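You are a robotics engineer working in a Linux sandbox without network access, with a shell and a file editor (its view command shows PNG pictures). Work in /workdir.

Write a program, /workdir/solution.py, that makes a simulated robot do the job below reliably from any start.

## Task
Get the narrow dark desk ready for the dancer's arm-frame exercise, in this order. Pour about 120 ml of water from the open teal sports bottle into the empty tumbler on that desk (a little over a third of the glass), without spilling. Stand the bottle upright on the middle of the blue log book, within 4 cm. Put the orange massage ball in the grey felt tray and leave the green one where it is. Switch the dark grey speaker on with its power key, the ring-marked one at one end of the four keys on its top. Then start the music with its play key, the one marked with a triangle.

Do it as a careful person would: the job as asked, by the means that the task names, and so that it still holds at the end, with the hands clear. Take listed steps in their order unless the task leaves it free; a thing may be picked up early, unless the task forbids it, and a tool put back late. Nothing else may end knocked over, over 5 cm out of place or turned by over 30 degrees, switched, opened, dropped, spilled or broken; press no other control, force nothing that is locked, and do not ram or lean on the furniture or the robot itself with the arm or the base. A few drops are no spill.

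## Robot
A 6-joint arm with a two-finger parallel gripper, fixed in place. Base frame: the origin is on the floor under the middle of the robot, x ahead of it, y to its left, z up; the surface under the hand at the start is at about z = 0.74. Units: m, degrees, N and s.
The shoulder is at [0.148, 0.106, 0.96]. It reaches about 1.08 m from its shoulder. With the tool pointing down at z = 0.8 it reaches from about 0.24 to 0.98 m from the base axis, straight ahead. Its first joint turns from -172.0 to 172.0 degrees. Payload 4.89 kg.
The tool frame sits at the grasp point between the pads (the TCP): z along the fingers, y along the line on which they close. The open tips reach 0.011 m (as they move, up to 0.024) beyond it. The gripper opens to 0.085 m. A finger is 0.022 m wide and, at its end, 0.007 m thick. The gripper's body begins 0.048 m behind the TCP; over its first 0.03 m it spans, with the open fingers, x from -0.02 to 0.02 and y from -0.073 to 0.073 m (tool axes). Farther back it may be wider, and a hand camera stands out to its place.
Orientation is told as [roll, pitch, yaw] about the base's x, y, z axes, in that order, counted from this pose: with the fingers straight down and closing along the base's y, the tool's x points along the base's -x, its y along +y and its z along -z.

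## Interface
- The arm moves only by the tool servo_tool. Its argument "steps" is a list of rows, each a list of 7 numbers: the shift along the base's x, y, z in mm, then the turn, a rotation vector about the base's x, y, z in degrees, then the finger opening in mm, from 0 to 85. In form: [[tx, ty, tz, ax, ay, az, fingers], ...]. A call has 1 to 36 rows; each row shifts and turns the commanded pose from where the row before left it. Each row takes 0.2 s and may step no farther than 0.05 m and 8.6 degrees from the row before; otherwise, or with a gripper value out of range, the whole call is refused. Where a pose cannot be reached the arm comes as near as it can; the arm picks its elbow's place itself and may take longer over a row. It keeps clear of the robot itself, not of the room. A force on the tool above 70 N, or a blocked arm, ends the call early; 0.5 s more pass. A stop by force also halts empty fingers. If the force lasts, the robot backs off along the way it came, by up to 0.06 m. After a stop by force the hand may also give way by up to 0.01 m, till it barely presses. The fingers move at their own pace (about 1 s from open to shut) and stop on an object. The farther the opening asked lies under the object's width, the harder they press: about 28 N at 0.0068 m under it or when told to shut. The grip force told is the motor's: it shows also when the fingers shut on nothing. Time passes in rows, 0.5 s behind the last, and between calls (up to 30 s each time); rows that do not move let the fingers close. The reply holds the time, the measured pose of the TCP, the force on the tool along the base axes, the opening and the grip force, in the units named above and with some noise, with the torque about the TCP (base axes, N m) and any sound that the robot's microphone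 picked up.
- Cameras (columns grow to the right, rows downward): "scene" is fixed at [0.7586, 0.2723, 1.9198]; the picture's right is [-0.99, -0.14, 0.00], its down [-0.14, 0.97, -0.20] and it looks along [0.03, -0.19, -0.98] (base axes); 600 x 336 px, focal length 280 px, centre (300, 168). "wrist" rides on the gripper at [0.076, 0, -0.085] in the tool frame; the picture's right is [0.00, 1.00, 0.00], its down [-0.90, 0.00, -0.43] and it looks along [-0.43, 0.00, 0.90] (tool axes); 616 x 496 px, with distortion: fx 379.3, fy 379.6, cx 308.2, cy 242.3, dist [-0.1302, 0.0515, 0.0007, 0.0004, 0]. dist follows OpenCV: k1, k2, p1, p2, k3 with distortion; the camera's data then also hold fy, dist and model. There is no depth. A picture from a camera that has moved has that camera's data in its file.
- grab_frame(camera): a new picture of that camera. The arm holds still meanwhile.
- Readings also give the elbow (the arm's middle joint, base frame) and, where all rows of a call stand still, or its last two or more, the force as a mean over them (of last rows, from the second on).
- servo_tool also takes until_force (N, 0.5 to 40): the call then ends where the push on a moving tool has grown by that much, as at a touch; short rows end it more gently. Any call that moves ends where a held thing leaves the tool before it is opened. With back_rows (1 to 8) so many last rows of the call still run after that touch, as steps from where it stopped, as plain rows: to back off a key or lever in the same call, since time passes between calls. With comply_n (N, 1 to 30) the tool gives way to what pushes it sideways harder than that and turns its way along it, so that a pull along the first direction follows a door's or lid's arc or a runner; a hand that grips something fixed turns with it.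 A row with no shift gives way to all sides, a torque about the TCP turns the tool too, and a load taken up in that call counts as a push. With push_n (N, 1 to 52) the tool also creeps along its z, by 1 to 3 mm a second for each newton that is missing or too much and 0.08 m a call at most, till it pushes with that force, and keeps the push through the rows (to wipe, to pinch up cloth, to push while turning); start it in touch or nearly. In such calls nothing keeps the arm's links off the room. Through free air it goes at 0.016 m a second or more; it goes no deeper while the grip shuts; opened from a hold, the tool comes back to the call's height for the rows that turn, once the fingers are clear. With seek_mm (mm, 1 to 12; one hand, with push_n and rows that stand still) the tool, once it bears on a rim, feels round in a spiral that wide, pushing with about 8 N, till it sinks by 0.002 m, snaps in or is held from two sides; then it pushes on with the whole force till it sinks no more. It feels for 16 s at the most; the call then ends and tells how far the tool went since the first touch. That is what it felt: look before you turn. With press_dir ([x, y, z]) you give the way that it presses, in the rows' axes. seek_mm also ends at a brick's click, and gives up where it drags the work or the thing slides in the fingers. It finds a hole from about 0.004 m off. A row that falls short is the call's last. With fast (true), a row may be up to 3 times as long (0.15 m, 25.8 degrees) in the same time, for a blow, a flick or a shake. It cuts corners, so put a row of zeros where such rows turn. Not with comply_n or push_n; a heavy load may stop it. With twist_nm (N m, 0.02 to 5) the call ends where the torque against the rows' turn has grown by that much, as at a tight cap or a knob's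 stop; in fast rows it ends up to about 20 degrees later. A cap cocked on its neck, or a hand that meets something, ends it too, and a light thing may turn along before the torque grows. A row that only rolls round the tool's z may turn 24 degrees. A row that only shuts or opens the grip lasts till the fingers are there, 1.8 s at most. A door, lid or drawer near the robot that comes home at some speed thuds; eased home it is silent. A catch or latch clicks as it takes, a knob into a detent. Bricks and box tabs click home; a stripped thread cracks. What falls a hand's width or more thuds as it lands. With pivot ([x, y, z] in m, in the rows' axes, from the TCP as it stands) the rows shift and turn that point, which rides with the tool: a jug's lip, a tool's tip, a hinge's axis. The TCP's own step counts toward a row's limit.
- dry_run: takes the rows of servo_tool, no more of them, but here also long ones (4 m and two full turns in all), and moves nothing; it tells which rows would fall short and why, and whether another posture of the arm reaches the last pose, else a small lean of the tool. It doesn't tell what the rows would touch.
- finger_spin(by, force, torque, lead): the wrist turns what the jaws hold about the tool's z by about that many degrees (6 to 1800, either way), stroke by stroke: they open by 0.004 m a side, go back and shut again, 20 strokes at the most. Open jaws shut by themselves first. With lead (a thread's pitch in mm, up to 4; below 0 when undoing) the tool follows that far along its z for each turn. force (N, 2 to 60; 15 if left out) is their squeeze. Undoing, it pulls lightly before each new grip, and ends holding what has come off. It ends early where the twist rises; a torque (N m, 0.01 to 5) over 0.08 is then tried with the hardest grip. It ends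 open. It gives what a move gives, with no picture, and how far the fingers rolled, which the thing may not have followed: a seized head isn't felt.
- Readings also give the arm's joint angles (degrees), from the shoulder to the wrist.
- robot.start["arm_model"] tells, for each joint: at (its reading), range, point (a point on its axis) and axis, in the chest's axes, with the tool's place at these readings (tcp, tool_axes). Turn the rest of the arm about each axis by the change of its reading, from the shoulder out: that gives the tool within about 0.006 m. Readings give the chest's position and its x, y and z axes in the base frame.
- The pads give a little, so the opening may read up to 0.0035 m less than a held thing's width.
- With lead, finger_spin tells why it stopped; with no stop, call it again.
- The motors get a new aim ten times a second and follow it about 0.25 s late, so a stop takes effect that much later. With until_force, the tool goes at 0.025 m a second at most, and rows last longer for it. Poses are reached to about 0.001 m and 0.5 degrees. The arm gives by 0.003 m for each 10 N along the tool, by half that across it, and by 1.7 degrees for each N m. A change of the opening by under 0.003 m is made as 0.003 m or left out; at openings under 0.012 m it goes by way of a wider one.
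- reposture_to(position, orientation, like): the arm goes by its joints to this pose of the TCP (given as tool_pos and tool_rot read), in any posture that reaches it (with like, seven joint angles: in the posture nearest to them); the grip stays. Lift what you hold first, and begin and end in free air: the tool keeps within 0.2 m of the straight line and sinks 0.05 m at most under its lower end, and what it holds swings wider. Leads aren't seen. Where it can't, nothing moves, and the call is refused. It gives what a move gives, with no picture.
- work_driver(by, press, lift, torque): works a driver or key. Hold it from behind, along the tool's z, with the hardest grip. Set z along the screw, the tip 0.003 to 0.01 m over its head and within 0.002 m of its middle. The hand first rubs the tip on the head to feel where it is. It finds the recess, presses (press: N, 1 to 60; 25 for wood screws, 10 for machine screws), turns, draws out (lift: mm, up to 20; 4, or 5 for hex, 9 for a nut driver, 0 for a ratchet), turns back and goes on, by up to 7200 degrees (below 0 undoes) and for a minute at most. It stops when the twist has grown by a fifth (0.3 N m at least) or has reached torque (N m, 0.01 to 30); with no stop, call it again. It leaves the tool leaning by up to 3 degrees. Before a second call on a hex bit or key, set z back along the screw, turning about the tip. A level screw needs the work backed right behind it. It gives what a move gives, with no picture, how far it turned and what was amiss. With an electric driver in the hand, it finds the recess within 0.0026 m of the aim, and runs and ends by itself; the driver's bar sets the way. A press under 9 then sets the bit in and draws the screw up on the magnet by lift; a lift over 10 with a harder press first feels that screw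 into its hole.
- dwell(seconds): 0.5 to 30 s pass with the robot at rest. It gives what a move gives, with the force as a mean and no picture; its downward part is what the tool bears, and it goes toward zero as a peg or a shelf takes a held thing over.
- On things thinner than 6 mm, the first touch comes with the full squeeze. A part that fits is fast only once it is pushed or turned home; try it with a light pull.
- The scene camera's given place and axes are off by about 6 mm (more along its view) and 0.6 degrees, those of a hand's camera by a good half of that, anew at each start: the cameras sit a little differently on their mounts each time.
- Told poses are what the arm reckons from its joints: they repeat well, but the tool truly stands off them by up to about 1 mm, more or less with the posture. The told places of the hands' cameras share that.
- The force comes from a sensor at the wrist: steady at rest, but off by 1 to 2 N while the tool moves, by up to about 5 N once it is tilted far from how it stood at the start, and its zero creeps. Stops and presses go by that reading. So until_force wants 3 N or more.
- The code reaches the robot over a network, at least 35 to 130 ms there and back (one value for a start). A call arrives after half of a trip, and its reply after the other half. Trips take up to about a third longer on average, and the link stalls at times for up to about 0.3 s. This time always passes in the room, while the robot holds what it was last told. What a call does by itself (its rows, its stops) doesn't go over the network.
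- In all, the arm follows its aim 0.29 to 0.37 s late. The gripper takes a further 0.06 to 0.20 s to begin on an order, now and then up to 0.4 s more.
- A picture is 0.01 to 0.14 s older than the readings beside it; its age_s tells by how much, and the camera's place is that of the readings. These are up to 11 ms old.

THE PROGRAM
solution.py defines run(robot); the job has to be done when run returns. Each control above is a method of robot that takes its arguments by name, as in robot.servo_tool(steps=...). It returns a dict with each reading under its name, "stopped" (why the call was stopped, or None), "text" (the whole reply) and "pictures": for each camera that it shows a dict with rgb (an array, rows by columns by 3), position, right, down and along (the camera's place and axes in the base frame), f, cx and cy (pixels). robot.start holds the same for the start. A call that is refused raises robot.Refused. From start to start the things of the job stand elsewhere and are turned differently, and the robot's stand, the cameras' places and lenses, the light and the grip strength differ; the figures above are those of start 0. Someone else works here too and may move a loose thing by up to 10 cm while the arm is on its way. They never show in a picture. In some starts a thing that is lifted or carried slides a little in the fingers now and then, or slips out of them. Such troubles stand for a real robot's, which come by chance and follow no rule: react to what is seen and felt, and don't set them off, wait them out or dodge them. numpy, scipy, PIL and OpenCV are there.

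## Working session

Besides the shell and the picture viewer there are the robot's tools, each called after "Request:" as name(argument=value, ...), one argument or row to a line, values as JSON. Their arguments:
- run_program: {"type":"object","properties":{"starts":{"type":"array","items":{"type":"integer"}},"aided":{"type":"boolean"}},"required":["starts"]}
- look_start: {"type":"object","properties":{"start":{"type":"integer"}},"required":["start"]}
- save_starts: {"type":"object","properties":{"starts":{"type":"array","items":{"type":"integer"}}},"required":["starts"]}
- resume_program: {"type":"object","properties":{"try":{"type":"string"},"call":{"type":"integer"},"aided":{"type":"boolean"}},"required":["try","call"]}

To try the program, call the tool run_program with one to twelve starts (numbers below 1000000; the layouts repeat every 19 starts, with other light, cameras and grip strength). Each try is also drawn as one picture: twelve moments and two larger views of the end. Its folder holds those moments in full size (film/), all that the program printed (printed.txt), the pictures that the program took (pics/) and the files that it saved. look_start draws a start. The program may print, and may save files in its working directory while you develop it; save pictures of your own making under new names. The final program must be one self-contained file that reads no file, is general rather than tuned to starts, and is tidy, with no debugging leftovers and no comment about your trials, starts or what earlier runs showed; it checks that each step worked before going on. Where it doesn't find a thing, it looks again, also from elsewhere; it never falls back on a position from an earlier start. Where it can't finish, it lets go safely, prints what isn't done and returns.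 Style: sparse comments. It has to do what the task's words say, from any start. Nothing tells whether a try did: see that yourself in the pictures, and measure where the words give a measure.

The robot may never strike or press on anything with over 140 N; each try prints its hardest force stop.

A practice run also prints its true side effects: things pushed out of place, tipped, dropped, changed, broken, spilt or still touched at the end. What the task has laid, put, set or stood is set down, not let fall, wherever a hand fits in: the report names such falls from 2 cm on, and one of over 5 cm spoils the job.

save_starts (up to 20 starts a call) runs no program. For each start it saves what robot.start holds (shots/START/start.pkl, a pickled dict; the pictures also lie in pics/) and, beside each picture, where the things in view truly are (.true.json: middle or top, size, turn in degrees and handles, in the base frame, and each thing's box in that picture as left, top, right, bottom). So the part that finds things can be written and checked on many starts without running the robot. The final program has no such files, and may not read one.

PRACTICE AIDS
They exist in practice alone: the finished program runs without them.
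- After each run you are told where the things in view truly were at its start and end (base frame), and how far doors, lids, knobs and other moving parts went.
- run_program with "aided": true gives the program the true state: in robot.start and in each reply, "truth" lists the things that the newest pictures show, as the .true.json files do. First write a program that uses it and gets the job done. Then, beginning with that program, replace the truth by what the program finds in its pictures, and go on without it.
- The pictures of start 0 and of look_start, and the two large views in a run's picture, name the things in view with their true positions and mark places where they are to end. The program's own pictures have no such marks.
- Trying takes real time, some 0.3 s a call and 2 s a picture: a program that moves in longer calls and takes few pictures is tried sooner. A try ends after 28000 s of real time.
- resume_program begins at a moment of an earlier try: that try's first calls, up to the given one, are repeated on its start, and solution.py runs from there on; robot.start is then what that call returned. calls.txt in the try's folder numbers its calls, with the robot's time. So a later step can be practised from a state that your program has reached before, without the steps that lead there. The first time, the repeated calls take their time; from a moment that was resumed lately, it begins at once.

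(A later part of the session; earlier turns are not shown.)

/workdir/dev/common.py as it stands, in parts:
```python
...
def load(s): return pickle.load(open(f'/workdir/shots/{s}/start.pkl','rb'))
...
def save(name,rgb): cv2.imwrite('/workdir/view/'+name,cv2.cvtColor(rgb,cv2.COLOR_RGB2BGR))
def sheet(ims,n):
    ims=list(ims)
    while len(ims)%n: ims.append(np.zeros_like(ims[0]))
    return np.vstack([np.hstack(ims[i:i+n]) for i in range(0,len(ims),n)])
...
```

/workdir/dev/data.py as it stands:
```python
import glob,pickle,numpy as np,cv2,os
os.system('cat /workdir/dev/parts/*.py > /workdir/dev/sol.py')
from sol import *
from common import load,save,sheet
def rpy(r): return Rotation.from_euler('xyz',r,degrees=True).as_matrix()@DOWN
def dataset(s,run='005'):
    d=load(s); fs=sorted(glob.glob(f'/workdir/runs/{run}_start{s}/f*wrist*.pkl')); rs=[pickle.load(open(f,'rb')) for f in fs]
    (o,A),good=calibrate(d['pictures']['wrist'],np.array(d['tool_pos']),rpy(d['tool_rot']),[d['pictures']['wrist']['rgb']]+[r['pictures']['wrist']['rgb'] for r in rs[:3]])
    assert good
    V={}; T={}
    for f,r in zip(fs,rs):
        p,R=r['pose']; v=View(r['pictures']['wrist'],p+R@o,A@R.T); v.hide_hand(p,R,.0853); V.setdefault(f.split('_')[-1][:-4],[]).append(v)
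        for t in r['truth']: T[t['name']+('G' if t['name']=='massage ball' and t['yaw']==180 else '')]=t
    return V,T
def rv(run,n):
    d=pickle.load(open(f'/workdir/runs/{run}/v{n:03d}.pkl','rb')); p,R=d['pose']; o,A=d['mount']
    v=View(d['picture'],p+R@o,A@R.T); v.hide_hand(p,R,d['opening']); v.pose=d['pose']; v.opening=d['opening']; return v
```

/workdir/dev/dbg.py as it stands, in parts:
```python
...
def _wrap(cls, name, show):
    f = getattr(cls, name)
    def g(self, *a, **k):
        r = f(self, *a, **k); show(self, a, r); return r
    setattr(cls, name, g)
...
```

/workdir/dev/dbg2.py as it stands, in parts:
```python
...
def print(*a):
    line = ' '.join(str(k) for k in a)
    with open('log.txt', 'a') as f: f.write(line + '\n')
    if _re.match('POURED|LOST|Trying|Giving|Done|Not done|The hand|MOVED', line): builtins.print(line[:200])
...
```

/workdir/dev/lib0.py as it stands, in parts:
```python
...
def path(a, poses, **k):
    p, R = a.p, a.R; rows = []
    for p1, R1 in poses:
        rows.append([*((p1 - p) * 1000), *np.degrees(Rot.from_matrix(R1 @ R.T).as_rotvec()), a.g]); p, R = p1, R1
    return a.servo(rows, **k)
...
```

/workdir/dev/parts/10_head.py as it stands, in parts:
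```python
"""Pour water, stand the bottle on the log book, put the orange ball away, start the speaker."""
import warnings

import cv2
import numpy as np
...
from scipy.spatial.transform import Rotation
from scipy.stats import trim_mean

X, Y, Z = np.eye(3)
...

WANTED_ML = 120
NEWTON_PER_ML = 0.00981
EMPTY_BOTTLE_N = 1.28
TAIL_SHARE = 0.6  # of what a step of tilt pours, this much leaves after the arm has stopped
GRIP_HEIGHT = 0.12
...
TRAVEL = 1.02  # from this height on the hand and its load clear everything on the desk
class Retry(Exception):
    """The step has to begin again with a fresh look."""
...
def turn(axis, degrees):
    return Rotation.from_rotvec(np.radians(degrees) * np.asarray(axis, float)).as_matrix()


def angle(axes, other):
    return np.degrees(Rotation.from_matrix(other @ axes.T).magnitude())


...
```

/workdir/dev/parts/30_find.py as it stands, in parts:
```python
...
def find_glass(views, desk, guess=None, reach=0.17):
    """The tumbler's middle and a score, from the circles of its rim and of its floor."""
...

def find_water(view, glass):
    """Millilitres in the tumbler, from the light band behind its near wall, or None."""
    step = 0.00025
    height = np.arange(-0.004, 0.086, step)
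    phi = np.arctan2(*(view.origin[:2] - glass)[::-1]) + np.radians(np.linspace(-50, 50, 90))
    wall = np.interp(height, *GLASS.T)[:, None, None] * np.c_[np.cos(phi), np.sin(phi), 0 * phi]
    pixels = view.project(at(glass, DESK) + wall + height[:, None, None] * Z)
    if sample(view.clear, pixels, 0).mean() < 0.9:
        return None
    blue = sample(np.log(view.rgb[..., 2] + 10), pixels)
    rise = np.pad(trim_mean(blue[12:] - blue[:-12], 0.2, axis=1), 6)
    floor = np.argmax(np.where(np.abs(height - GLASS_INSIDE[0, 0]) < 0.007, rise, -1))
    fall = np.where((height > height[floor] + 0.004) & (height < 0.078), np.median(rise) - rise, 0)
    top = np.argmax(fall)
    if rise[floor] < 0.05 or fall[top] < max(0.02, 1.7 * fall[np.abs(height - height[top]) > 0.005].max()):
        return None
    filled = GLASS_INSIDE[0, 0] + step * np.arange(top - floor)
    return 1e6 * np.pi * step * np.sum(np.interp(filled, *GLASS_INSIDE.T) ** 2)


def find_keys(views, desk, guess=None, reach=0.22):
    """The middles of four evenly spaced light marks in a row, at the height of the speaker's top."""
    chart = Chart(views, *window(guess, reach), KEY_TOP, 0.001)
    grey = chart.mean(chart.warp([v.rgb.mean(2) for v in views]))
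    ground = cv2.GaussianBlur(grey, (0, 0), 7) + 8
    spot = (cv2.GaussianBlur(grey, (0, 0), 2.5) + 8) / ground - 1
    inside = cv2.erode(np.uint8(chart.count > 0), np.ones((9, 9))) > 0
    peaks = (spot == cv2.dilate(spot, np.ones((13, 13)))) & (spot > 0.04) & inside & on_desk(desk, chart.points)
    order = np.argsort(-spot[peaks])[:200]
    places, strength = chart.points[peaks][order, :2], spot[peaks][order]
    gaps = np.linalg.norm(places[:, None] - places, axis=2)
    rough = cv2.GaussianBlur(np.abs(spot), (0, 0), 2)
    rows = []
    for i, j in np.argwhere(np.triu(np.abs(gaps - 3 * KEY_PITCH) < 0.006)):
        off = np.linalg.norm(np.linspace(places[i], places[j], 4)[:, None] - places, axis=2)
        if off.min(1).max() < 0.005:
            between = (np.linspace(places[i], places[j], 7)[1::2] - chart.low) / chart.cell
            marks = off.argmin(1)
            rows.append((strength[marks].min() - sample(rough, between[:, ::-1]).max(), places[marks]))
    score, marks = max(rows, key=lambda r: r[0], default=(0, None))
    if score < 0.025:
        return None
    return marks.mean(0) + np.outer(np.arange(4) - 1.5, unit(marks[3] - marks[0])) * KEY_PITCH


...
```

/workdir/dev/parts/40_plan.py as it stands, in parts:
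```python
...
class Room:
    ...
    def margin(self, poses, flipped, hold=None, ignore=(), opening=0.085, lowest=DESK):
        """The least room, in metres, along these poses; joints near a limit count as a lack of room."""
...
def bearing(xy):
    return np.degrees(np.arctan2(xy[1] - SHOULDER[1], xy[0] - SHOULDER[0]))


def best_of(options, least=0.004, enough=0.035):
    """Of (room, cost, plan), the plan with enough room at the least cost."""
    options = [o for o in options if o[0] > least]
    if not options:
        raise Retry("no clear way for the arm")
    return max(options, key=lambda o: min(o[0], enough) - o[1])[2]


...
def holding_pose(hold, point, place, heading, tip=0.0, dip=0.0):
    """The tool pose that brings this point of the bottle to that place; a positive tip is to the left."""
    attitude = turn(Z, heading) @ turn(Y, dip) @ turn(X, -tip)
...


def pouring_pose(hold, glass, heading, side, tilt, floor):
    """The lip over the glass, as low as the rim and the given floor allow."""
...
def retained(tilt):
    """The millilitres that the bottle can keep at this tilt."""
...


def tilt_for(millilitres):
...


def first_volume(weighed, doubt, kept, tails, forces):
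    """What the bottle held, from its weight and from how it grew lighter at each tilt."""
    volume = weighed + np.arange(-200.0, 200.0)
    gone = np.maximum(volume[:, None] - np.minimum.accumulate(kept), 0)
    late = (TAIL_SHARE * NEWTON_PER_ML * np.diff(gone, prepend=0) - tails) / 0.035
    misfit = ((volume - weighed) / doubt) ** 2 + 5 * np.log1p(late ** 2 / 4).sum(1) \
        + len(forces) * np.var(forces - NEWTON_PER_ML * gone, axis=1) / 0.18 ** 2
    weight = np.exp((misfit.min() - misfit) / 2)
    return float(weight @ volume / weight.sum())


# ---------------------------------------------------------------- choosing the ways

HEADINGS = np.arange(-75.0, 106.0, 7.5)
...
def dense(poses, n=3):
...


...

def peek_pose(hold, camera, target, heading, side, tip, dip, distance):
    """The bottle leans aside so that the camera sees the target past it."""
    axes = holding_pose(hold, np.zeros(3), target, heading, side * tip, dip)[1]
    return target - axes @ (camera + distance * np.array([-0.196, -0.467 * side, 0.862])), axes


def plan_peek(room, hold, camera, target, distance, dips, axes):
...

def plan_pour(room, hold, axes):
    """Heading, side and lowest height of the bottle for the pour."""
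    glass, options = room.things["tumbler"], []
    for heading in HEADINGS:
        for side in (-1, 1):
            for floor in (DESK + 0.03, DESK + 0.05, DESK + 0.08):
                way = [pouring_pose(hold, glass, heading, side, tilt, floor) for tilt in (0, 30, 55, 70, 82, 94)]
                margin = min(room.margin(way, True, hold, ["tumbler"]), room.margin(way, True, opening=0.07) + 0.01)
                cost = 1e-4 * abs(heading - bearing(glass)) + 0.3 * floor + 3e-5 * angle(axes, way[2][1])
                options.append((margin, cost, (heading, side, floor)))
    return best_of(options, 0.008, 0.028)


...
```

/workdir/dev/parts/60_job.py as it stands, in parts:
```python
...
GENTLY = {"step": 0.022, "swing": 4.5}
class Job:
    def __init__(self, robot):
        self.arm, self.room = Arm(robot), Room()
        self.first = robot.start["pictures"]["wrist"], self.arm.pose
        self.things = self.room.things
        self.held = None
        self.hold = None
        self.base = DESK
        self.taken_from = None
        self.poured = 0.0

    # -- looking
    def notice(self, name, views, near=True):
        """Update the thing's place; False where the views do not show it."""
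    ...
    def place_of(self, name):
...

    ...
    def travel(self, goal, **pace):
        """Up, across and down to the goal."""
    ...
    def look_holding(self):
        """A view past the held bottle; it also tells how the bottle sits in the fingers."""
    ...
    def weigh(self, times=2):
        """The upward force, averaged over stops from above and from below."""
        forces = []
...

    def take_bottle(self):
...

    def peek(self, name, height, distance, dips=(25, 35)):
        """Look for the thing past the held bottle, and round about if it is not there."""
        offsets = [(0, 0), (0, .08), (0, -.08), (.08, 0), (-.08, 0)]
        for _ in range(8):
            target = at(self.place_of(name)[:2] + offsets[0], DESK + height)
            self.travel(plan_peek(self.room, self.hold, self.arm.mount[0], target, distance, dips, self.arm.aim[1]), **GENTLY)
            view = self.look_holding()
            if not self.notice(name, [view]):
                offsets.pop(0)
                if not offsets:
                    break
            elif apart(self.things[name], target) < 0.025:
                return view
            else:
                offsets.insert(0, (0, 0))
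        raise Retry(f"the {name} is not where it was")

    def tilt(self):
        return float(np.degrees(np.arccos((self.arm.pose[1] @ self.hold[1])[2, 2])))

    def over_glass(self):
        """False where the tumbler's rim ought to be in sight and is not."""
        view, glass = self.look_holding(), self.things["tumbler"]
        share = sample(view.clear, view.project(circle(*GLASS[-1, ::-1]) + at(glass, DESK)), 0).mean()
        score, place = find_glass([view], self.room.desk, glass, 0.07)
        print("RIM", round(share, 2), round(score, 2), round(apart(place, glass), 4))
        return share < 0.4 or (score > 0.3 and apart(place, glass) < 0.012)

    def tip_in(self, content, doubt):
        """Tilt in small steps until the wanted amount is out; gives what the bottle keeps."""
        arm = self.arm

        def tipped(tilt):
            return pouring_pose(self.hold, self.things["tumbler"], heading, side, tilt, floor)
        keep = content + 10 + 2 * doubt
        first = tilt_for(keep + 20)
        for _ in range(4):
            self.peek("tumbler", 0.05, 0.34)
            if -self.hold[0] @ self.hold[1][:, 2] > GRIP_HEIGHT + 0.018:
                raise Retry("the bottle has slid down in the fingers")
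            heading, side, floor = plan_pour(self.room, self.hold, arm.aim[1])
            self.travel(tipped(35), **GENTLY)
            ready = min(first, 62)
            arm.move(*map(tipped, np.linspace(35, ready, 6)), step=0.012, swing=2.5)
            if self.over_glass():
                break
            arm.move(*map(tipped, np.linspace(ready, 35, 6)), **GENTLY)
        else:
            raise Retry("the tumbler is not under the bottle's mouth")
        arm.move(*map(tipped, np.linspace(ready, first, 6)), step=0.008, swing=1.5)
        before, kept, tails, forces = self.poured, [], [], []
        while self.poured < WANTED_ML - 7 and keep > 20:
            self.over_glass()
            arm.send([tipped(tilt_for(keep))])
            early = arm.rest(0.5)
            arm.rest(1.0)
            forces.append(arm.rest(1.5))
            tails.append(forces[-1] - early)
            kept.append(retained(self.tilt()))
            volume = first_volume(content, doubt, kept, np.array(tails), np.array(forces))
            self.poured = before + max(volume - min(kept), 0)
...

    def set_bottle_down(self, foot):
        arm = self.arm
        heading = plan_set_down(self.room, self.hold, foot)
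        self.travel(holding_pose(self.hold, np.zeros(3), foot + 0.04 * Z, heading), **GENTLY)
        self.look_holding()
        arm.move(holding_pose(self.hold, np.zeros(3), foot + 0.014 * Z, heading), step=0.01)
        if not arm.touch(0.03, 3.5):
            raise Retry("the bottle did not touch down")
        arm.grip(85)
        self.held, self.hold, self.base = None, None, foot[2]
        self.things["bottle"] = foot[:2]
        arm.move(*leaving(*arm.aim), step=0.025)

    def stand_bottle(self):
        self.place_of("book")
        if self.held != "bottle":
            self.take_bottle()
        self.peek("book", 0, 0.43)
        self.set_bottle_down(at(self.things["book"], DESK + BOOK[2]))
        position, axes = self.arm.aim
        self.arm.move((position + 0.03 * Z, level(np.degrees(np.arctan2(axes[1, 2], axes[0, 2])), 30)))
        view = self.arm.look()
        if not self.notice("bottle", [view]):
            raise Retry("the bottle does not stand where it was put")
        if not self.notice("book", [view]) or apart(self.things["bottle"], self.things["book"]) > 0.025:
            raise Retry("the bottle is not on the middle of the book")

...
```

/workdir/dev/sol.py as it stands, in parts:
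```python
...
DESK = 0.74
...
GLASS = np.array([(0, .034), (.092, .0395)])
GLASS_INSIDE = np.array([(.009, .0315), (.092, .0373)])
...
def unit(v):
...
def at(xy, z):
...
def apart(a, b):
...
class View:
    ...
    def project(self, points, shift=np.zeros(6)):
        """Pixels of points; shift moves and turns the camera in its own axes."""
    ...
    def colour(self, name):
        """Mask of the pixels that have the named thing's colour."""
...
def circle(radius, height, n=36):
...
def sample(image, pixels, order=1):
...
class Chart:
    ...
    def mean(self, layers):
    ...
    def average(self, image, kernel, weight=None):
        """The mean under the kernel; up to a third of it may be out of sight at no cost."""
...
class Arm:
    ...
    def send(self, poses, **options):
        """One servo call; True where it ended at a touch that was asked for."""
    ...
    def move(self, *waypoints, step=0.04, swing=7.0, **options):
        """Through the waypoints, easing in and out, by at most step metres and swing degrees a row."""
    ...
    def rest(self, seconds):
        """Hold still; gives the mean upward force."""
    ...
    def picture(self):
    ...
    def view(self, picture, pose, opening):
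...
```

View /workdir/view/a.png

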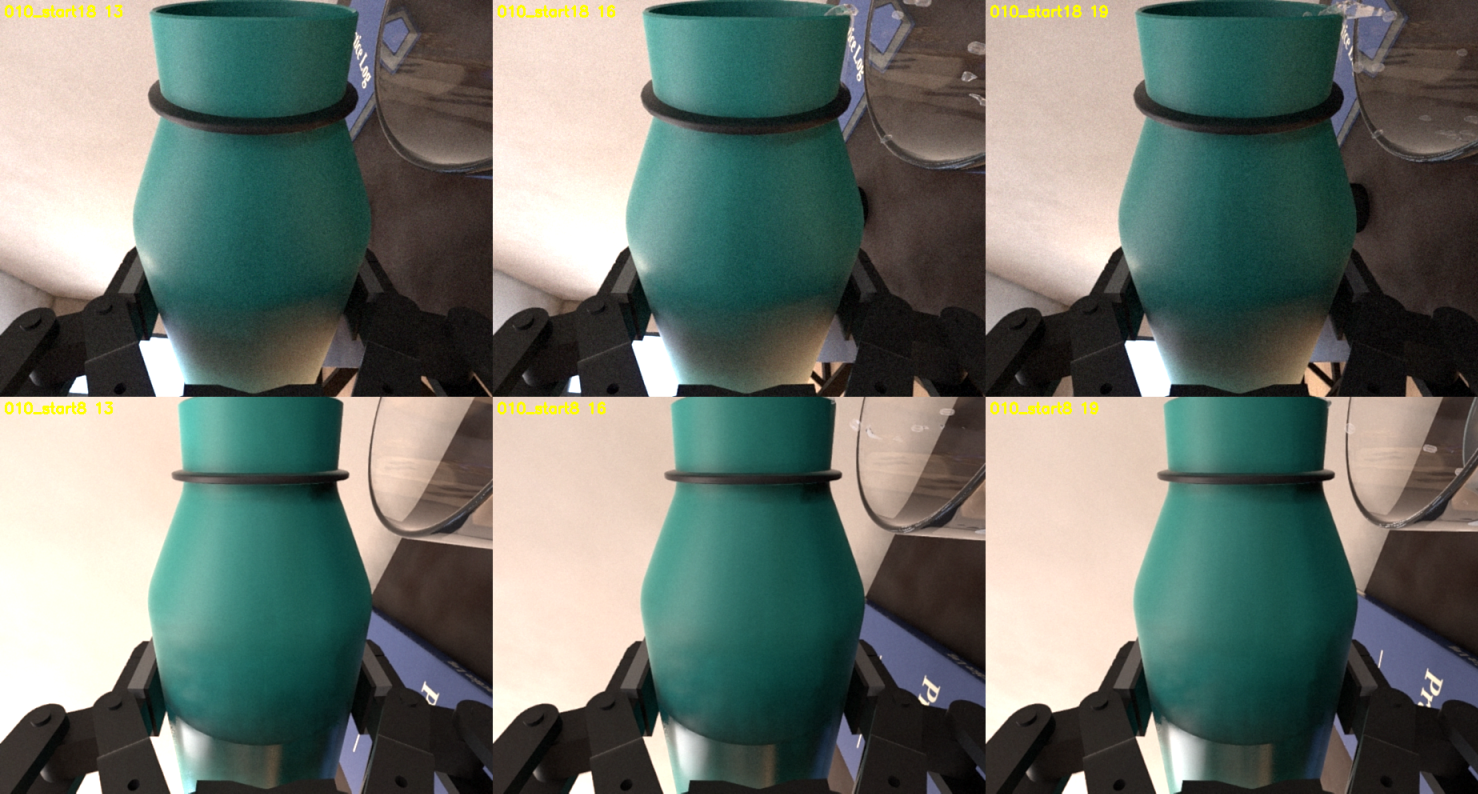

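```bash
cd /workdir/dev
cat > wdata.py <<'E'
import re,glob,json
from data import *
def truth(s,name):
    T=json.load(open(glob.glob(f'/workdir/shots/{s}/pics/*scene.true.json')[0]))
    T=T if isinstance(T,list) else T.get('things',T)
    return [t for t in T if name in t['name']]
def wviews(pat):
    out=[]
    for d in sorted(glob.glob(f'/workdir/runs/{pat}_start*'),key=lambda d:(d.split('/')[-1][:3],int(d.split('start')[-1]))):
        run=d.split('/')[-1]; L=open(d+('/log.txt' if os.path.exists(d+'/log.txt') else '/printed.txt')).read().split('\n')
        for i,l in enumerate(L):
            if l.startswith('POURED'):
                m=next(m for m in (re.search(r'v\[(\d+)\] tumbler True \[(.*)\]',k) for k in L[i::-1]) if m)
                v=rv(run,int(m[1])); v.clear[cv2.dilate(v.colour('bottle'),np.ones((9,9)))>0]=0
                out.append((run,v,np.array(m[2].split(),float),l))
    return out
E
python3 - <<'E'
from wdata import *
W=wviews('009')+wviews('010')
print(truth(8,'tumbler'))
for run,v,G,l in W:
    s=int(run.split('start')[1]); t=truth(s,'tumbler')[0]; c=np.array(t.get('middle',t.get('top')))
    d=unit(v.origin[:2]-G); e=(G-c[:2])*1e3
    print(run,'radial %.1f lateral %.1f'%(e@d,e@[-d[1],d[0]]),'elev %.0f'%np.degrees(np.arctan2(v.origin[2]-DESK-.045,apart(v.origin,G))))
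E
```

```text
[{'name': 'tumbler', 'centre': [0.739, 0.198, 0.786], 'size': [0.08, 0.078, 0.092], 'yaw': 35.0, 'tilt': 0, 'foot_top_z': [0.74, 0.832], 'box': [276, 152, 294, 173]}]Traceback (most recent call last):
  File "<stdin>", line 6, in <module>
IndexError: too many indices for array: array is 0-dimensional, but 1 were indexed
```

```bash
cd /workdir/dev; python3 - <<'E'
from wdata import *
W=wviews('009')+wviews('010')
ims=[]
for run,v,G,l in W:
    s=int(run.split('start')[1]); t=truth(s,'tumbler')[0]; c=np.array(t['centre'])
    d=unit(v.origin[:2]-G); e=(G-c[:2])*1e3
    print(run,'radial %.1f lateral %.1f'%(e@d,e@[-d[1],d[0]]),'elev %.0f'%np.degrees(np.arctan2(v.origin[2]-DESK-.045,apart(v.origin,G))))
    if s in (8,9,13,17,12,18) and len(ims)<6 and '010' in run and not 'None' in l:
        p=v.project(at(G,DESK+.05)).astype(int); k=2.5
        P=cv2.copyMakeBorder(v.picture['rgb'],100,100,100,100,0)[p[1]:p[1]+200,p[0]:p[0]+200]; P=cv2.resize(np.clip(P*1.7,0,255).astype(np.uint8),None,fx=k,fy=k,interpolation=cv2.INTER_CUBIC)
        for r,h in ((.0395,.092),(.0315,.009),(.034,0)):
            for q in (v.project(circle(r,h,24)+at(G,DESK))-p+100+.5)*k-.5: cv2.circle(P,tuple(q.round().astype(int).tolist()),1,(255,255,0),-1)
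        ims.append(P)
save('a.png',sheet(ims,3))
E
```

```text
009_start2 radial 0.7 lateral -0.7 elev 50
009_start3 radial 1.4 lateral -0.4 elev 51
009_start4 radial 1.0 lateral -1.8 elev 50
009_start5 radial 1.2 lateral -0.7 elev 50
009_start6 radial -0.0 lateral 1.0 elev 49
009_start7 radial 1.7 lateral 1.5 elev 50
010_start8 radial 2.8 lateral -1.2 elev 50
010_start9 radial 0.7 lateral -1.9 elev 50
010_start10 radial 1.9 lateral 0.6 elev 50
010_start11 radial 2.2 lateral -0.4 elev 50
010_start12 radial 1.0 lateral 0.3 elev 50
010_start13 radial 0.9 lateral 1.1 elev 51
010_start13 radial -0.0 lateral 1.0 elev 59
010_start14 radial -0.2 lateral 1.0 elev 42
010_start15 radial 4.1 lateral 0.1 elev 51
010_start16 radial 0.8 lateral -1.8 elev 50
010_start17 radial 1.0 lateral 1.7 elev 50
010_start18 radial 0.9 lateral 1.1 elev 51
```

View /workdir/view/a.png

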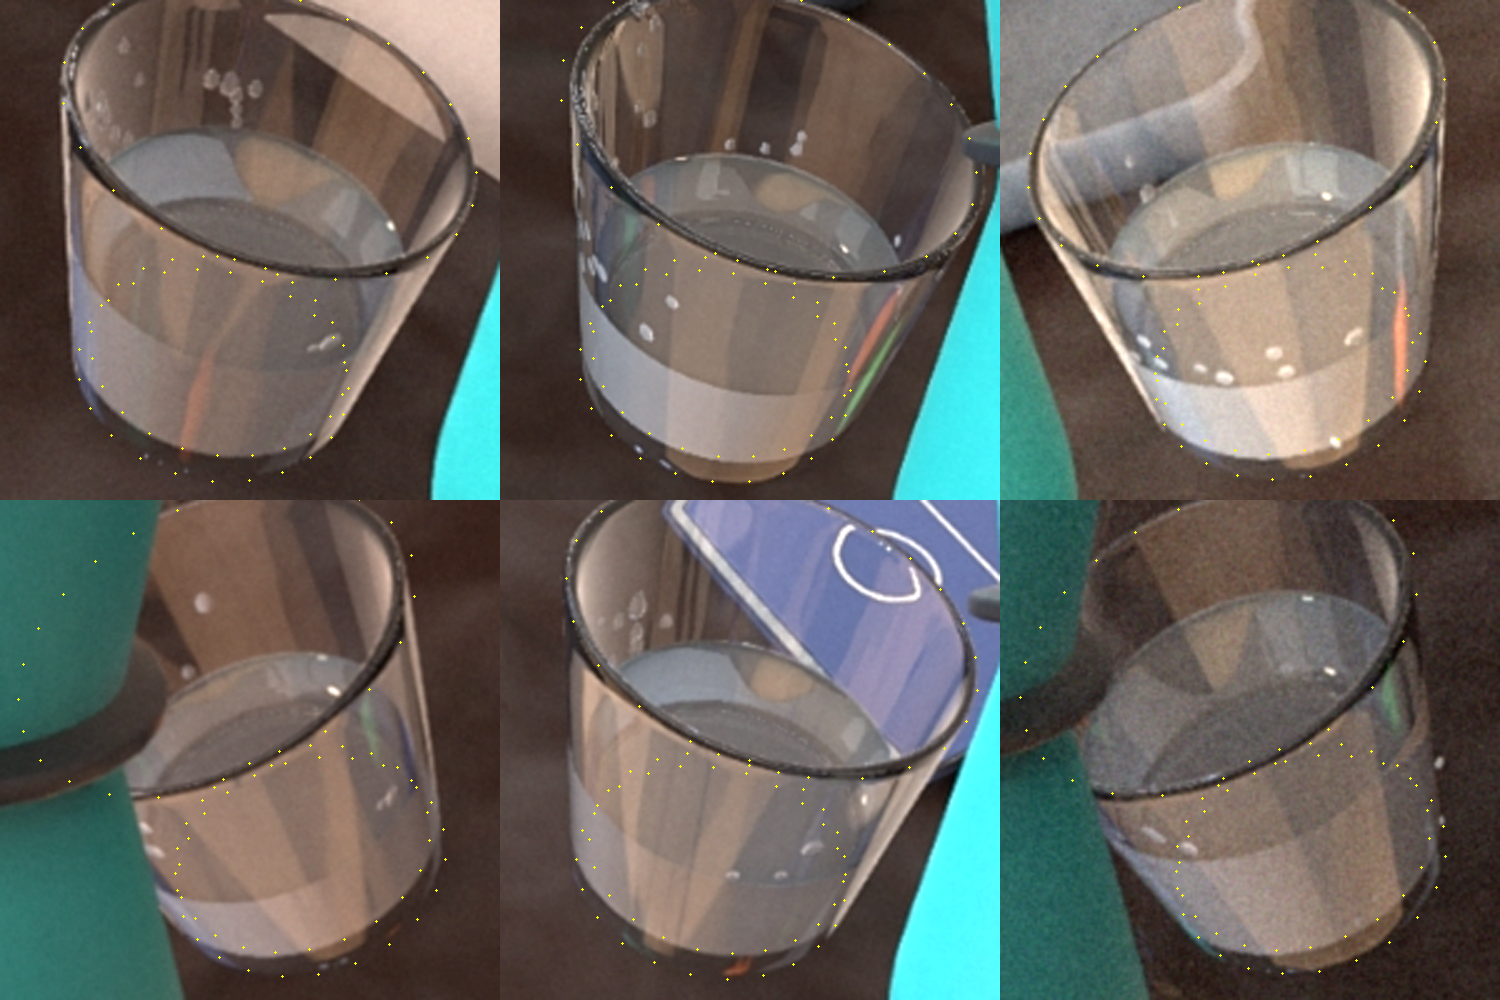

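```bash
cd /workdir/dev; cat > w2.py <<'E'
from wdata import *
def lighter_below(view, img, glass, height, radius, phi, gap=0.001):
    # glass (...,2) height (...)
    ring=np.c_[np.cos(phi),np.sin(phi),0*phi]
    P=np.concatenate([glass+0*height[...,None],DESK+height[...,None]+0*glass[...,:1]],-1)[...,None,:]+radius[...,None,None]*ring
    lo,hi=view.project(P-gap*Z),view.project(P+gap*Z)
    ok=sample(view.clear,lo,0)*sample(view.clear,hi,0)
    return np.clip(sample(img,lo)-sample(img,hi),-.08,.08)*ok
def fw(view,glass,dbg=False):
    img=np.log(view.rgb[...,2]+10)
    facing=np.arctan2(*(view.origin[:2]-glass)[::-1]); near=facing+np.radians(np.linspace(-60,60,80)); far=facing+np.pi+np.radians(np.linspace(-45,45,60))
    g=np.arange(-.006,.0061,.0005); C=glass+np.dstack(np.meshgrid(g,g)).reshape(-1,2)
    h0=np.full(len(C),.009); s=-lighter_below(view,img,C,h0,h0*0+.0345,near).mean(-1)
    w=np.exp((s-s.max())/.002); G=w@C/w.sum()
    h=np.arange(.013,.08,.00025)
    n=lighter_below(view,img,G,h,np.interp(h,*GLASS.T),near).mean(-1)
    f=lighter_below(view,img,G,h,np.interp(h,*GLASS_INSIDE.T),far).mean(-1)
    return G,s.max(),h,n,f
if __name__=='__main__':
    W=wviews('009')+wviews('010'); ims=[]
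    for run,v,G0,l in W:
        G,s,h,n,f=fw(v,G0); c=np.array(truth(int(run.split('start')[1]),'tumbler')[0]['centre'])[:2]
        d=unit(v.origin[:2]-G); e=(G-c)*1e3
        hn=h[n.argmax()]; m=np.abs(h-hn)<.006; hf=h[m][f[m].argmax()]
        print(run,'rad %.1f lat %.1f floor %.3f near %.1f (%.3f, 2nd %.3f) far %.1f (%.3f, else %.3f) diff %.1f'%(e@d,e@[-d[1],d[0]],s,hn*1e3,n.max(),n[~m].max(),hf*1e3,f[m].max(),f[~m].max(),(hn-hf)*1e3))
E
python3 w2.py
```

```text
009_start2 rad -0.4 lat -0.3 floor 0.080 near 43.3 (0.063, 2nd 0.006) far 45.8 (0.080, else 0.029) diff -2.5
009_start3 rad -0.7 lat -0.3 floor 0.080 near 45.3 (0.068, 2nd 0.006) far 46.5 (0.071, else 0.014) diff -1.3
009_start4 rad -0.7 lat 0.2 floor 0.080 near 41.3 (0.069, 2nd 0.005) far 42.5 (0.080, else 0.016) diff -1.3
009_start5 rad -0.4 lat -0.6 floor 0.080 near 43.3 (0.063, 2nd 0.005) far 46.0 (0.080, else 0.026) diff -2.8
009_start6 rad -0.9 lat 0.9 floor 0.080 near 46.8 (0.064, 2nd 0.005) far 48.0 (0.080, else 0.019) diff -1.3
009_start7 rad -0.1 lat 0.5 floor 0.080 near 43.3 (0.022, 2nd 0.007) far 43.3 (0.080, else 0.034) diff 0.0
010_start8 rad 0.5 lat -1.8 floor 0.077 near 53.8 (0.050, 2nd 0.005) far 50.8 (0.074, else 0.037) diff 3.0
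010_start9 rad -0.4 lat -0.1 floor 0.080 near 44.3 (0.067, 2nd 0.006) far 46.0 (0.080, else 0.021) diff -1.8
010_start10 rad -0.2 lat -0.3 floor 0.080 near 48.0 (0.052, 2nd 0.004) far 49.5 (0.080, else 0.017) diff -1.5
010_start11 rad 0.5 lat -0.3 floor 0.080 near 47.3 (0.057, 2nd 0.001) far 47.3 (0.080, else 0.023) diff 0.0
010_start12 rad -0.1 lat -0.2 floor 0.080 near 46.8 (0.056, 2nd 0.016) far 49.3 (0.077, else 0.023) diff -2.5
010_start13 rad -1.0 lat -0.6 floor 0.079 near 42.8 (0.041, 2nd 0.005) far 40.8 (0.065, else 0.026) diff 2.0
010_start13 rad -0.5 lat -0.2 floor 0.068 near 47.5 (0.032, 2nd 0.004) far 50.0 (0.053, else 0.064) diff -2.5
010_start14 rad -1.9 lat -0.4 floor 0.080 near 51.0 (0.069, 2nd 0.012) far 51.3 (0.080, else 0.053) diff -0.3
010_start15 rad 2.2 lat 1.5 floor 0.078 near 45.5 (0.052, 2nd 0.008) far 45.8 (0.080, else 0.024) diff -0.3
010_start16 rad -0.5 lat -1.5 floor 0.080 near 48.0 (0.066, 2nd 0.016) far 49.5 (0.080, else 0.027) diff -1.5
010_start17 rad -0.6 lat 1.4 floor 0.080 near 47.3 (0.021, 2nd 0.006) far 44.5 (0.071, else 0.036) diff 2.8
010_start18 rad -0.5 lat -0.0 floor 0.078 near 63.5 (0.065, 2nd 0.006) far 64.0 (0.080, else 0.032) diff -0.5
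```

```bash
cd /workdir/dev; sed -i 's/np.clip(sample(img,lo)-sample(img,hi),-.08,.08)\*ok/np.arcsinh((sample(img,lo)-sample(img,hi))\/.05)*ok/; s/gap=0.001/gap=0.0007/; s/\/\.002); G/\/.03); G/' w2.py; python3 w2.py
```

```text
009_start2 rad -0.7 lat -0.4 floor 1.994 near 44.0 (1.471, 2nd 0.104) far 45.8 (2.069, else 0.488) diff -1.8
009_start3 rad -0.9 lat -0.3 floor 2.038 near 45.8 (1.432, 2nd 0.103) far 47.5 (1.952, else 0.215) diff -1.8
009_start4 rad -1.1 lat 0.0 floor 2.044 near 41.0 (1.553, 2nd 0.123) far 43.0 (2.384, else 0.213) diff -2.0
009_start5 rad -0.7 lat -0.7 floor 2.010 near 43.3 (1.201, 2nd 0.138) far 45.3 (2.193, else 0.518) diff -2.0
009_start6 rad -1.1 lat 0.8 floor 2.108 near 46.0 (1.274, 2nd 0.036) far 47.8 (1.867, else 0.251) diff -1.8
009_start7 rad -0.3 lat 0.4 floor 1.845 near 43.0 (0.341, 2nd 0.096) far 44.0 (2.121, else 0.429) diff -1.0
010_start8 rad 0.2 lat -1.8 floor 1.951 near 53.0 (0.804, 2nd 0.098) far 50.3 (1.375, else 0.579) diff 2.8
010_start9 rad -0.7 lat -0.1 floor 2.042 near 44.8 (1.570, 2nd 0.167) far 46.3 (2.242, else 0.289) diff -1.5
010_start10 rad -0.5 lat -0.2 floor 2.021 near 48.5 (0.987, 2nd 0.098) far 50.3 (2.079, else 0.351) diff -1.8
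010_start11 rad 0.2 lat -0.4 floor 2.046 near 46.8 (1.184, 2nd 0.039) far 48.0 (1.908, else 0.325) diff -1.3
010_start12 rad -0.5 lat -0.1 floor 2.026 near 46.8 (1.097, 2nd 0.332) far 48.5 (1.700, else 0.368) diff -1.8
010_start13 rad -1.5 lat -0.5 floor 1.911 near 42.0 (0.749, 2nd 0.101) far 44.0 (1.190, else 0.365) diff -2.0
010_start13 rad -0.6 lat -0.4 floor 1.363 near 47.3 (0.434, 2nd 0.064) far 49.8 (1.340, else 0.892) diff -2.5
010_start14 rad -2.2 lat -0.4 floor 2.363 near 50.5 (1.520, 2nd 0.224) far 51.8 (1.812, else 1.110) diff -1.3
010_start15 rad 1.9 lat 1.4 floor 1.866 near 45.5 (0.971, 2nd 0.158) far 45.8 (1.836, else 0.329) diff -0.3
010_start16 rad -0.9 lat -1.6 floor 1.976 near 48.0 (1.392, 2nd 0.336) far 50.3 (2.393, else 0.446) diff -2.3
010_start17 rad -1.0 lat 1.2 floor 1.911 near 47.0 (0.292, 2nd 0.089) far 44.5 (1.206, else 0.462) diff 2.5
010_start18 rad -1.0 lat -0.1 floor 1.799 near 62.3 (1.164, 2nd 0.098) far 63.5 (1.959, else 0.457) diff -1.3
```

```bash
cd /workdir/dev; cat > est.py <<'E'
from w2 import *
def vol(h): 
    x=np.linspace(.009,h,100); return 1e6*np.pi*(h-.009)*np.mean(np.interp(x,*GLASS_INSIDE.T)**2)
D=[]
for run,v,G0,l in wviews('009')+wviews('010'):
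    if 'None' in l and '13' in run: continue
    G,s,h,n,f=fw(v,G0); seen=vol(h[n.argmax()])
    d=f'/workdir/runs/{run}'; L=open(d+('/log.txt' if os.path.exists(d+'/log.txt') else '/printed.txt')).read().split('\n')
    L=L[:next(i for i,k in enumerate(L) if k.startswith('POURED'))]
    S=np.array([k.split()[1:] for k in L if k.startswith('STEP')],float); R=np.array([k.split()[1:] for k in L if k.startswith('RIM')],float)
    D.append((run,seen,S)); print(run,'seen %.0f V %.0f weighed %.0f'%(seen,seen+S[-1,1],S[0,5]),'rim share %.2f-%.2f score %.2f-%.2f off %.1f'%(R[:,0].min(),R[:,0].max(),R[:,1].min(),R[:,1].max(),R[:,2].max()*1e3))
pickle.dump(D,open('steps.pkl','wb'))
E
python3 est.py
```

```text
009_start2 seen 118 V 272 weighed 264 rim share 0.44-0.53 score 0.36-0.58 off 2.8
009_start3 seen 124 V 274 weighed 266 rim share 0.44-0.53 score 0.41-0.49 off 2.2
009_start4 seen 107 V 265 weighed 285 rim share 0.36-0.44 score 0.34-0.46 off 1.4
009_start5 seen 115 V 265 weighed 278 rim share 0.42-0.50 score 0.36-0.55 off 3.6
009_start6 seen 125 V 259 weighed 285 rim share 0.39-0.47 score 0.44-0.57 off 3.6
009_start7 seen 114 V 274 weighed 313 rim share 0.44-0.53 score 0.37-0.61 off 4.1
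010_start8 seen 151 V 271 weighed 256 rim share 0.42-0.44 score 0.44-0.51 off 2.2
010_start9 seen 121 V 265 weighed 275 rim share 0.44-0.50 score 0.34-0.55 off 4.5
010_start10 seen 134 V 269 weighed 258 rim share 0.42-0.50 score 0.43-0.48 off 2.0
010_start11 seen 128 V 275 weighed 251 rim share 0.42-0.50 score 0.34-0.51 off 2.0
010_start12 seen 128 V 271 weighed 262 rim share 0.42-0.50 score 0.37-0.54 off 2.2
010_start13 seen 111 V 277 weighed 275 rim share 0.25-0.36 score 0.24-0.39 off 5.0
010_start14 seen 142 V 268 weighed 244 rim share 0.44-0.53 score 0.43-0.55 off 1.0
010_start15 seen 123 V 270 weighed 272 rim share 0.42-0.50 score 0.30-0.52 off 6.3
010_start16 seen 132 V 268 weighed 248 rim share 0.39-0.50 score 0.36-0.51 off 3.2
010_start17 seen 129 V 266 weighed 262 rim share 0.39-0.47 score 0.44-0.57 off 2.2
010_start18 seen 186 V 274 weighed 261 rim share 0.31-0.39 score 0.26-0.42 off 4.1
```

```bash
cd /workdir/dev; cat > est2.py <<'E'
import pickle,numpy as np
D=pickle.load(open('steps.pkl','rb'))
def fv(weighed,doubt,kept,tails,forces,sf,st=.035,share=.6):
    volume = weighed + np.arange(-200.0, 200.0)
    gone = np.maximum(volume[:, None] - np.minimum.accumulate(kept), 0)
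    late = (share * .00981 * np.diff(gone, prepend=0) - tails) / st
    misfit = ((volume - weighed) / doubt) ** 2 + 5 * np.log1p(late ** 2 / 4).sum(1)
    if sf: misfit+= len(forces) * np.var(forces - .00981 * gone, axis=1) / sf ** 2
    w = np.exp((misfit.min() - misfit) / 2); return w@volume/w.sum()
for sf in (0,.18,.35,.5):
  for st,share in ((.035,.6),(.045,.6),(.045,.55),(.045,.65)):
    out=[]
    for stop in (60,80,110):
        e=[]
        for run,seen,S in D:
            V=seen+S[-1,1]
            for k in range(1,len(S)+1):
                v=fv(S[0,5],25,S[:k,1],S[:k,2],S[:k,3],sf,st,share)
                if v-S[k-1,1]>stop: break
            e.append(v-V)
        e=np.array(e); out.append('%5.1f %5.1f %4.0f %4.0f'%(e.mean(),e.std(),e.min(),e.max()))
    print(sf,st,share,' | '.join(out))
E
python3 est2.py
```

```text
0 0.035 0.6  -1.9  10.5  -21   22 |  -1.9  10.5  -21   22 |  -1.9  10.5  -21   22
0 0.045 0.6  -1.8  10.6  -21   23 |  -1.8  10.6  -21   23 |  -1.8  10.6  -21   23
0 0.045 0.55   0.0  10.6  -19   26 |   0.0  10.6  -19   26 |   0.0  10.6  -19   26
0 0.045 0.65  -3.8  10.7  -23   21 |  -3.8  10.7  -23   21 |  -3.8  10.7  -23   21
0.18 0.035 0.6  -7.7  17.3  -66    9 |  -8.2  17.2  -68    9 |  -7.9  15.5  -59   11
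0.18 0.045 0.6  -8.2  17.4  -67   10 |  -8.9  17.3  -68   11 |  -8.7  15.7  -60   13
0.18 0.045 0.55  -7.2  17.5  -66   11 |  -8.1  17.3  -67   11 |  -8.0  15.7  -59   14
0.18 0.045 0.65  -9.3  17.4  -68    9 |  -9.8  17.3  -69   10 |  -9.6  15.8  -61   12
0.35 0.035 0.6  -4.0  11.0  -26   17 |  -4.1  11.1  -28   17 |  -4.2  10.9  -27   15
0.35 0.045 0.6  -4.5  11.8  -32   17 |  -4.7  11.9  -34   17 |  -4.8  11.6  -33   15
0.35 0.045 0.55  -3.1  11.6  -29   18 |  -3.2  11.7  -32   19 |  -3.5  11.4  -31   16
0.35 0.045 0.65  -6.1  12.0  -35   15 |  -6.4  12.0  -37   13 |  -6.4  12.2  -38   13
0.5 0.035 0.6  -2.9  10.3  -21   19 |  -3.0  10.3  -21   20 |  -3.1  10.3  -20   19
0.5 0.045 0.6  -3.2  10.5  -21   20 |  -3.3  10.6  -21   20 |  -3.4  10.5  -20   19
0.5 0.045 0.55  -1.5  10.3  -19   22 |  -1.6  10.4  -19   22 |  -1.8  10.4  -19   21
0.5 0.045 0.65  -5.1  10.9  -23   18 |  -5.1  10.9  -23   18 |  -5.1  10.7  -23   17
```

```bash
cd /workdir/dev; python3 - <<'E'
import re
def sub(path, a, b):
    s=open(path).read(); assert s.count(a)==1,(path,a,s.count(a)); open(path,'w').write(s.replace(a,b))
def between(path, start, end, new):
    s=open(path).read(); i=s.index(start); j=s.index(end,i); open(path,'w').write(s[:i]+new+s[j:])
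between('parts/30_find.py','def find_water','def find_keys','''def find_water(view, glass):
    """Millilitres in the tumbler, from the light band behind its near wall, or None."""
    blue = np.log(view.rgb[..., 2] + 10)
    phi = np.arctan2(*(view.origin[:2] - glass)[::-1]) + np.radians(np.linspace(-60, 60, 80))
    arc = np.c_[np.cos(phi), np.sin(phi), 0 * phi]

    def rise(centres, radius):
        low, high = (view.project(centres[:, None] + radius * arc + dz * Z) for dz in (-0.0007, 0.0007))
        return np.mean(np.arcsinh((sample(blue, high) - sample(blue, low)) / 0.05) * sample(view.clear, low, 0), 1)
    floor = GLASS_INSIDE[0, 0]
    centres = at(glass, DESK + floor) + np.mgrid[-12:13, -12:13, :1].reshape(3, -1).T * 0.0005
    score = rise(centres, np.interp(floor, *GLASS.T))
    middle = np.average(centres, 0, np.exp((score - score.max()) / 0.03))
    depth, step = np.linspace(0, 0.07, 281, retstep=True)
    fall = -rise(middle + np.outer(depth, Z), np.interp(floor + depth, *GLASS.T)[:, None, None])
    top = np.argmax(fall)
    if score.max() < 0.8 or fall[top] < max(0.15, 2 * fall[np.abs(depth - depth[top]) > 0.005].max()):
        return None
    return 1e6 * np.pi * step * np.sum(np.interp(floor + depth[:top], *GLASS_INSIDE.T) ** 2)


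''')
sub('parts/10_head.py','from scipy.stats import trim_mean\n','')
sub('parts/10_head.py','WANTED_ML = 120\n','WANTED_ML = 120\nFIRST_ML = 78  # poured before the first look at the level\n')
between('parts/40_plan.py','def first_volume','# ---------------------------------------------------------------- choosing','''def first_volume(expected, doubt, kept, tails):
    """What the bottle held, from what was expected and from how it grew lighter after each step of tilt."""
    volume = expected + np.arange(-200.0, 200.0)
    gone = np.maximum(volume[:, None] - np.minimum.accumulate(kept), 0)
    late = (TAIL_SHARE * NEWTON_PER_ML * np.diff(gone, prepend=0) - tails) / 0.04
    misfit = ((volume - expected) / doubt) ** 2 + 5 * np.log1p(late ** 2 / 4).sum(1)
    return float(np.average(volume, weights=np.exp((misfit.min() - misfit) / 2)))


''')
between('parts/40_plan.py','def peek_pose','def plan_pour','''def plan_peek(room, hold, camera, target, distance, prefer, axes_now):
    """A pose in which the bottle leans aside, above the low things, and the camera sees the target past it."""
    options = []
    for heading, side, dip, more in product(HEADINGS, (-1, 1), (15, 25, 35), (0, 0.04)):
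        axes = holding_pose(hold, np.zeros(3), target, heading, side * (45 - dip / 3), dip)[1]
        position = target - axes @ (camera + (distance + more) * np.array([-0.196, -0.5 * side, 0.844]))
        way = dense([(at(position, max(position[2], TRAVEL)), axes), (position, axes)], 2)
        cost = 1e-4 * abs(heading - prefer) + 3e-4 * abs(dip - 22) + 0.1 * more + 5e-5 * angle(axes_now, axes)
        options.append((room.margin(way, True, hold, lowest=DESK + 0.07), cost, way[-1]))
    return best_of(options, 0.012, 0.03)


''')
sub('parts/10_head.py','import warnings\n','import warnings\nfrom itertools import product\n')
J='parts/60_job.py'
between(J,'    def peek(self','    def tilt(self','''    def peek(self, name, height, distance, spread=0.0, turned=0.0):
        """Look for the thing past the held bottle, and round about if it is not there."""
        offsets = [(0, 0), (0, .08), (0, -.08), (.08, 0), (-.08, 0)]
        for _ in range(8):
            place, views = self.place_of(name), []
            middle = at(place[:2] + offsets[0], DESK + height)
            along = turn(Z, place[2]) @ X * spread if spread else 0
            for target in (middle - along, middle + along)[:2 if spread else 1]:
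                self.travel(plan_peek(self.room, self.hold, self.arm.mount[0], target, distance,
                                      bearing(target) + turned, self.arm.aim[1]), **GENTLY)
                views.append(self.look_holding())
            if not self.notice(name, views):
                offsets.pop(0)
                if not offsets:
                    break
            elif apart(self.things[name], middle) < 0.025:
                return views[-1]
            else:
                offsets.insert(0, (0, 0))
        raise Retry(f"the {name} is not where it was")

''')
between(J,'    def over_glass','    def set_bottle_down','''    def over_glass(self):
        """Whether the tumbler's rim shows where it belongs."""
        glass = self.things["tumbler"]
        for _ in range(2):
            score, place = find_glass([self.look_holding()], self.room.desk, glass, 0.06)
            if score > 0.15 and apart(place, glass) < 0.011:
                return True
        return False

    def tip_in(self, goal):
        """Tilt in small steps until the tumbler has that much; stops early where the tumbler has gone."""
        arm, before, expected = self.arm, self.poured, self.content
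        heading, side, floor = plan_pour(self.room, self.hold, arm.aim[1])

        def tipped(tilt):
            return pouring_pose(self.hold, self.things["tumbler"], heading, side, tilt, floor)
        keep, kept, tails = expected + 10 + 2 * self.doubt, [], []
        first = tilt_for(keep + 20)
        ready = min(first, 62)
        self.travel(tipped(35), **GENTLY)
        arm.move(*map(tipped, np.linspace(35, ready, 6)), step=0.012, swing=2.5)
        if self.over_glass():
            arm.move(*map(tipped, np.linspace(ready, first, 6)), step=0.008, swing=1.5)
            while self.poured < goal - 4 and keep > 20 and self.over_glass():
                arm.send([tipped(tilt_for(keep))])
                early = arm.rest(0.5)
                arm.rest(1.0)
                tails.append(arm.rest(1.5) - early)
                kept.append(retained(self.tilt()))
                volume = first_volume(expected, self.doubt, kept, np.array(tails))
                self.content = min(volume, *kept)
                self.poured = before + volume - self.content
                missing = goal - self.poured
                keep = min(keep, kept[-1] + 3) - missing / np.ceil(max(missing / 22, 1))
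            arm.rest(1.5)
        arm.move(*map(tipped, np.linspace(self.tilt(), 35, 10)), step=0.015, swing=3.5)

    def weigh_water(self):
        if self.arm.aim is not self.lifted:
            self.travel((self.lifted[0] + 0.08 * Z, self.lifted[1]), **GENTLY)
        return (self.bare - self.weigh() - EMPTY_BOTTLE_N) / NEWTON_PER_ML

    def gauge(self):
        """Find the tumbler and correct the poured amount by its level, or else by the bottle's weight."""
        readings = []
        for turned in (0, 35, -35):
            seen = find_water(self.peek("tumbler", 0.045, 0.3, turned=turned), self.things["tumbler"])
            if self.poured < 15:
                return
            if seen is not None:
                if abs(seen - self.poured) < self.doubt + 10 or any(abs(seen - other) < 8 for other in readings):
                    self.poured, self.doubt = seen, 2
                    return
                readings.append(seen)
        left = self.weigh_water()
        if abs(left - self.content) > 55:
            self.poured, self.content, self.doubt = max(self.poured + self.content - left, 0), left, 25
        else:
            self.doubt = 5
        self.peek("tumbler", 0.045, 0.3)

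    def pour(self):
        self.place_of("tumbler")
        if self.held != "bottle":
            self.take_bottle()
        if self.content is None:
            self.content = self.weigh_water()
        for _ in range(7):
            self.gauge()
            if self.poured > WANTED_ML - 11:
                return
            if -self.hold[0] @ self.hold[1][:, 2] > GRIP_HEIGHT + 0.018:
                raise Retry("the bottle has slid down in the fingers")
            self.tip_in(FIRST_ML if self.poured < 15 else WANTED_ML)
        raise Retry("too little water reached the tumbler")

''')
sub(J,'self.peek("book", 0, 0.43)','self.peek("book", 0, 0.43, spread=0.045)')
sub(J,'''        self.held = None
        self.hold = None
        self.base = DESK
        self.taken_from = None
        self.poured = 0.0
''','''        self.held = self.taken_from = None
        self.hold = self.first_hold = None  # the bottle's foot and axes in the tool frame
        self.base = DESK  # the height of what the bottle stands on
        self.bare = self.lifted = None  # the force on the empty hand, and the pose for weighing
        self.poured, self.content, self.doubt = 0.0, None, 25.0  # millilitres
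''')
s=open('dbg.py').read()
s+='''
_fv = first_volume
def first_volume(e, d, kept, tails):
    r = _fv(e, d, kept, tails); print("STEP", round(kept[-1]), round(tails[-1], 3), round(r), round(e)); return r
_fw = find_water
def find_water(v, g):
    r = _fw(v, g); print("LEVEL", v.n, g, r); return r
_gauge = Job.gauge
def _gauge2(self):
    p = self.poured; _gauge(self)
    if p: print("POURED model %.0f now %.0f content %.0f doubt %.0f" % (p, self.poured, self.content, self.doubt))
Job.gauge = _gauge2
_wrap(Job, 'weigh_water', lambda s, a, r: print("WEIGHED", round(r)))
_notice = Job.notice
_last = {}
def _notice2(self, name, *a, **k):
    r = _notice(self, name, *a, **k)
    if r:
        p = self.things[name]; p = p.mean(0) if p.ndim == 2 else p[:2]
        if name in _last and apart(_last[name], p) > .015 and not (name in ('bottle', 'orange ball') and self.taken_from is not None and apart(self.taken_from, _last[name]) < .01):
            print("MOVED", name, _last[name], p, self.arm.reading['time'])
        _last[name] = p.copy()
    return r
Job.notice = _notice2
'''
open('dbg.py','w').write(s)
E
cat > t4.py <<'E'
from wdata import *
import time
for run,v,G0,l in wviews('009')+wviews('010'):
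    t=time.time(); print(run,find_water(v,G0),round(time.time()-t,2))
for s in range(8,19):
    L=open(f'/workdir/runs/010_start{s}/log.txt').read().split('\n')
    ms=[re.search(r'v\[(\d+)\] tumbler True \[(.*)\]',k) for k in L]; ms=[m for m in ms if m]
    print(s,[(int(m[1]),(lambda w:w and round(w))(find_water(rv(f'010_start{s}',int(m[1])),np.array(m[2].split(),float)))) for m in ms][:9])
E
python3 t4.py
```

```text
009_start2 117.73120894553824 0.01
009_start3 123.17535716698586 0.01
009_start4 106.94338801997522 0.01
009_start5 114.12040894328838 0.01
009_start6 124.08598198165923 0.01
009_start7 113.22003356638179 0.01
010_start8 149.96469378002226 0.01
010_start9 120.44908578983183 0.01
010_start10 134.16464688120078 0.01
010_start11 127.73783246917868 0.01
010_start12 127.73783246917868 0.01
010_start13 110.52447886200662 0.01
010_start13 130.48655254833696 0.01
010_start14 140.63751722137144 0.01
010_start15 123.17535716698586 0.01
010_start16 132.32372179857424 0.01
010_start17 127.73783246917868 0.01
010_start18 186.27668223119343 0.01
8 [(4, None), (5, None), (8, None), (21, 150)]
9 [(8, None), (21, 120)]
10 [(8, 254), (20, 134)]
11 [(8, None), (19, 128)]
12 [(8, None), (20, 128)]
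13 [(8, 254), (19, 110), (20, 114), (25, 131)]
14 [(4, None), (5, None), (8, 13), (20, 141)]
15 [(8, None), (20, 123)]
16 [(8, None), (20, 132)]
17 [(4, 254), (8, None), (20, 128)]
18 [(8, None), (22, 186)]
```

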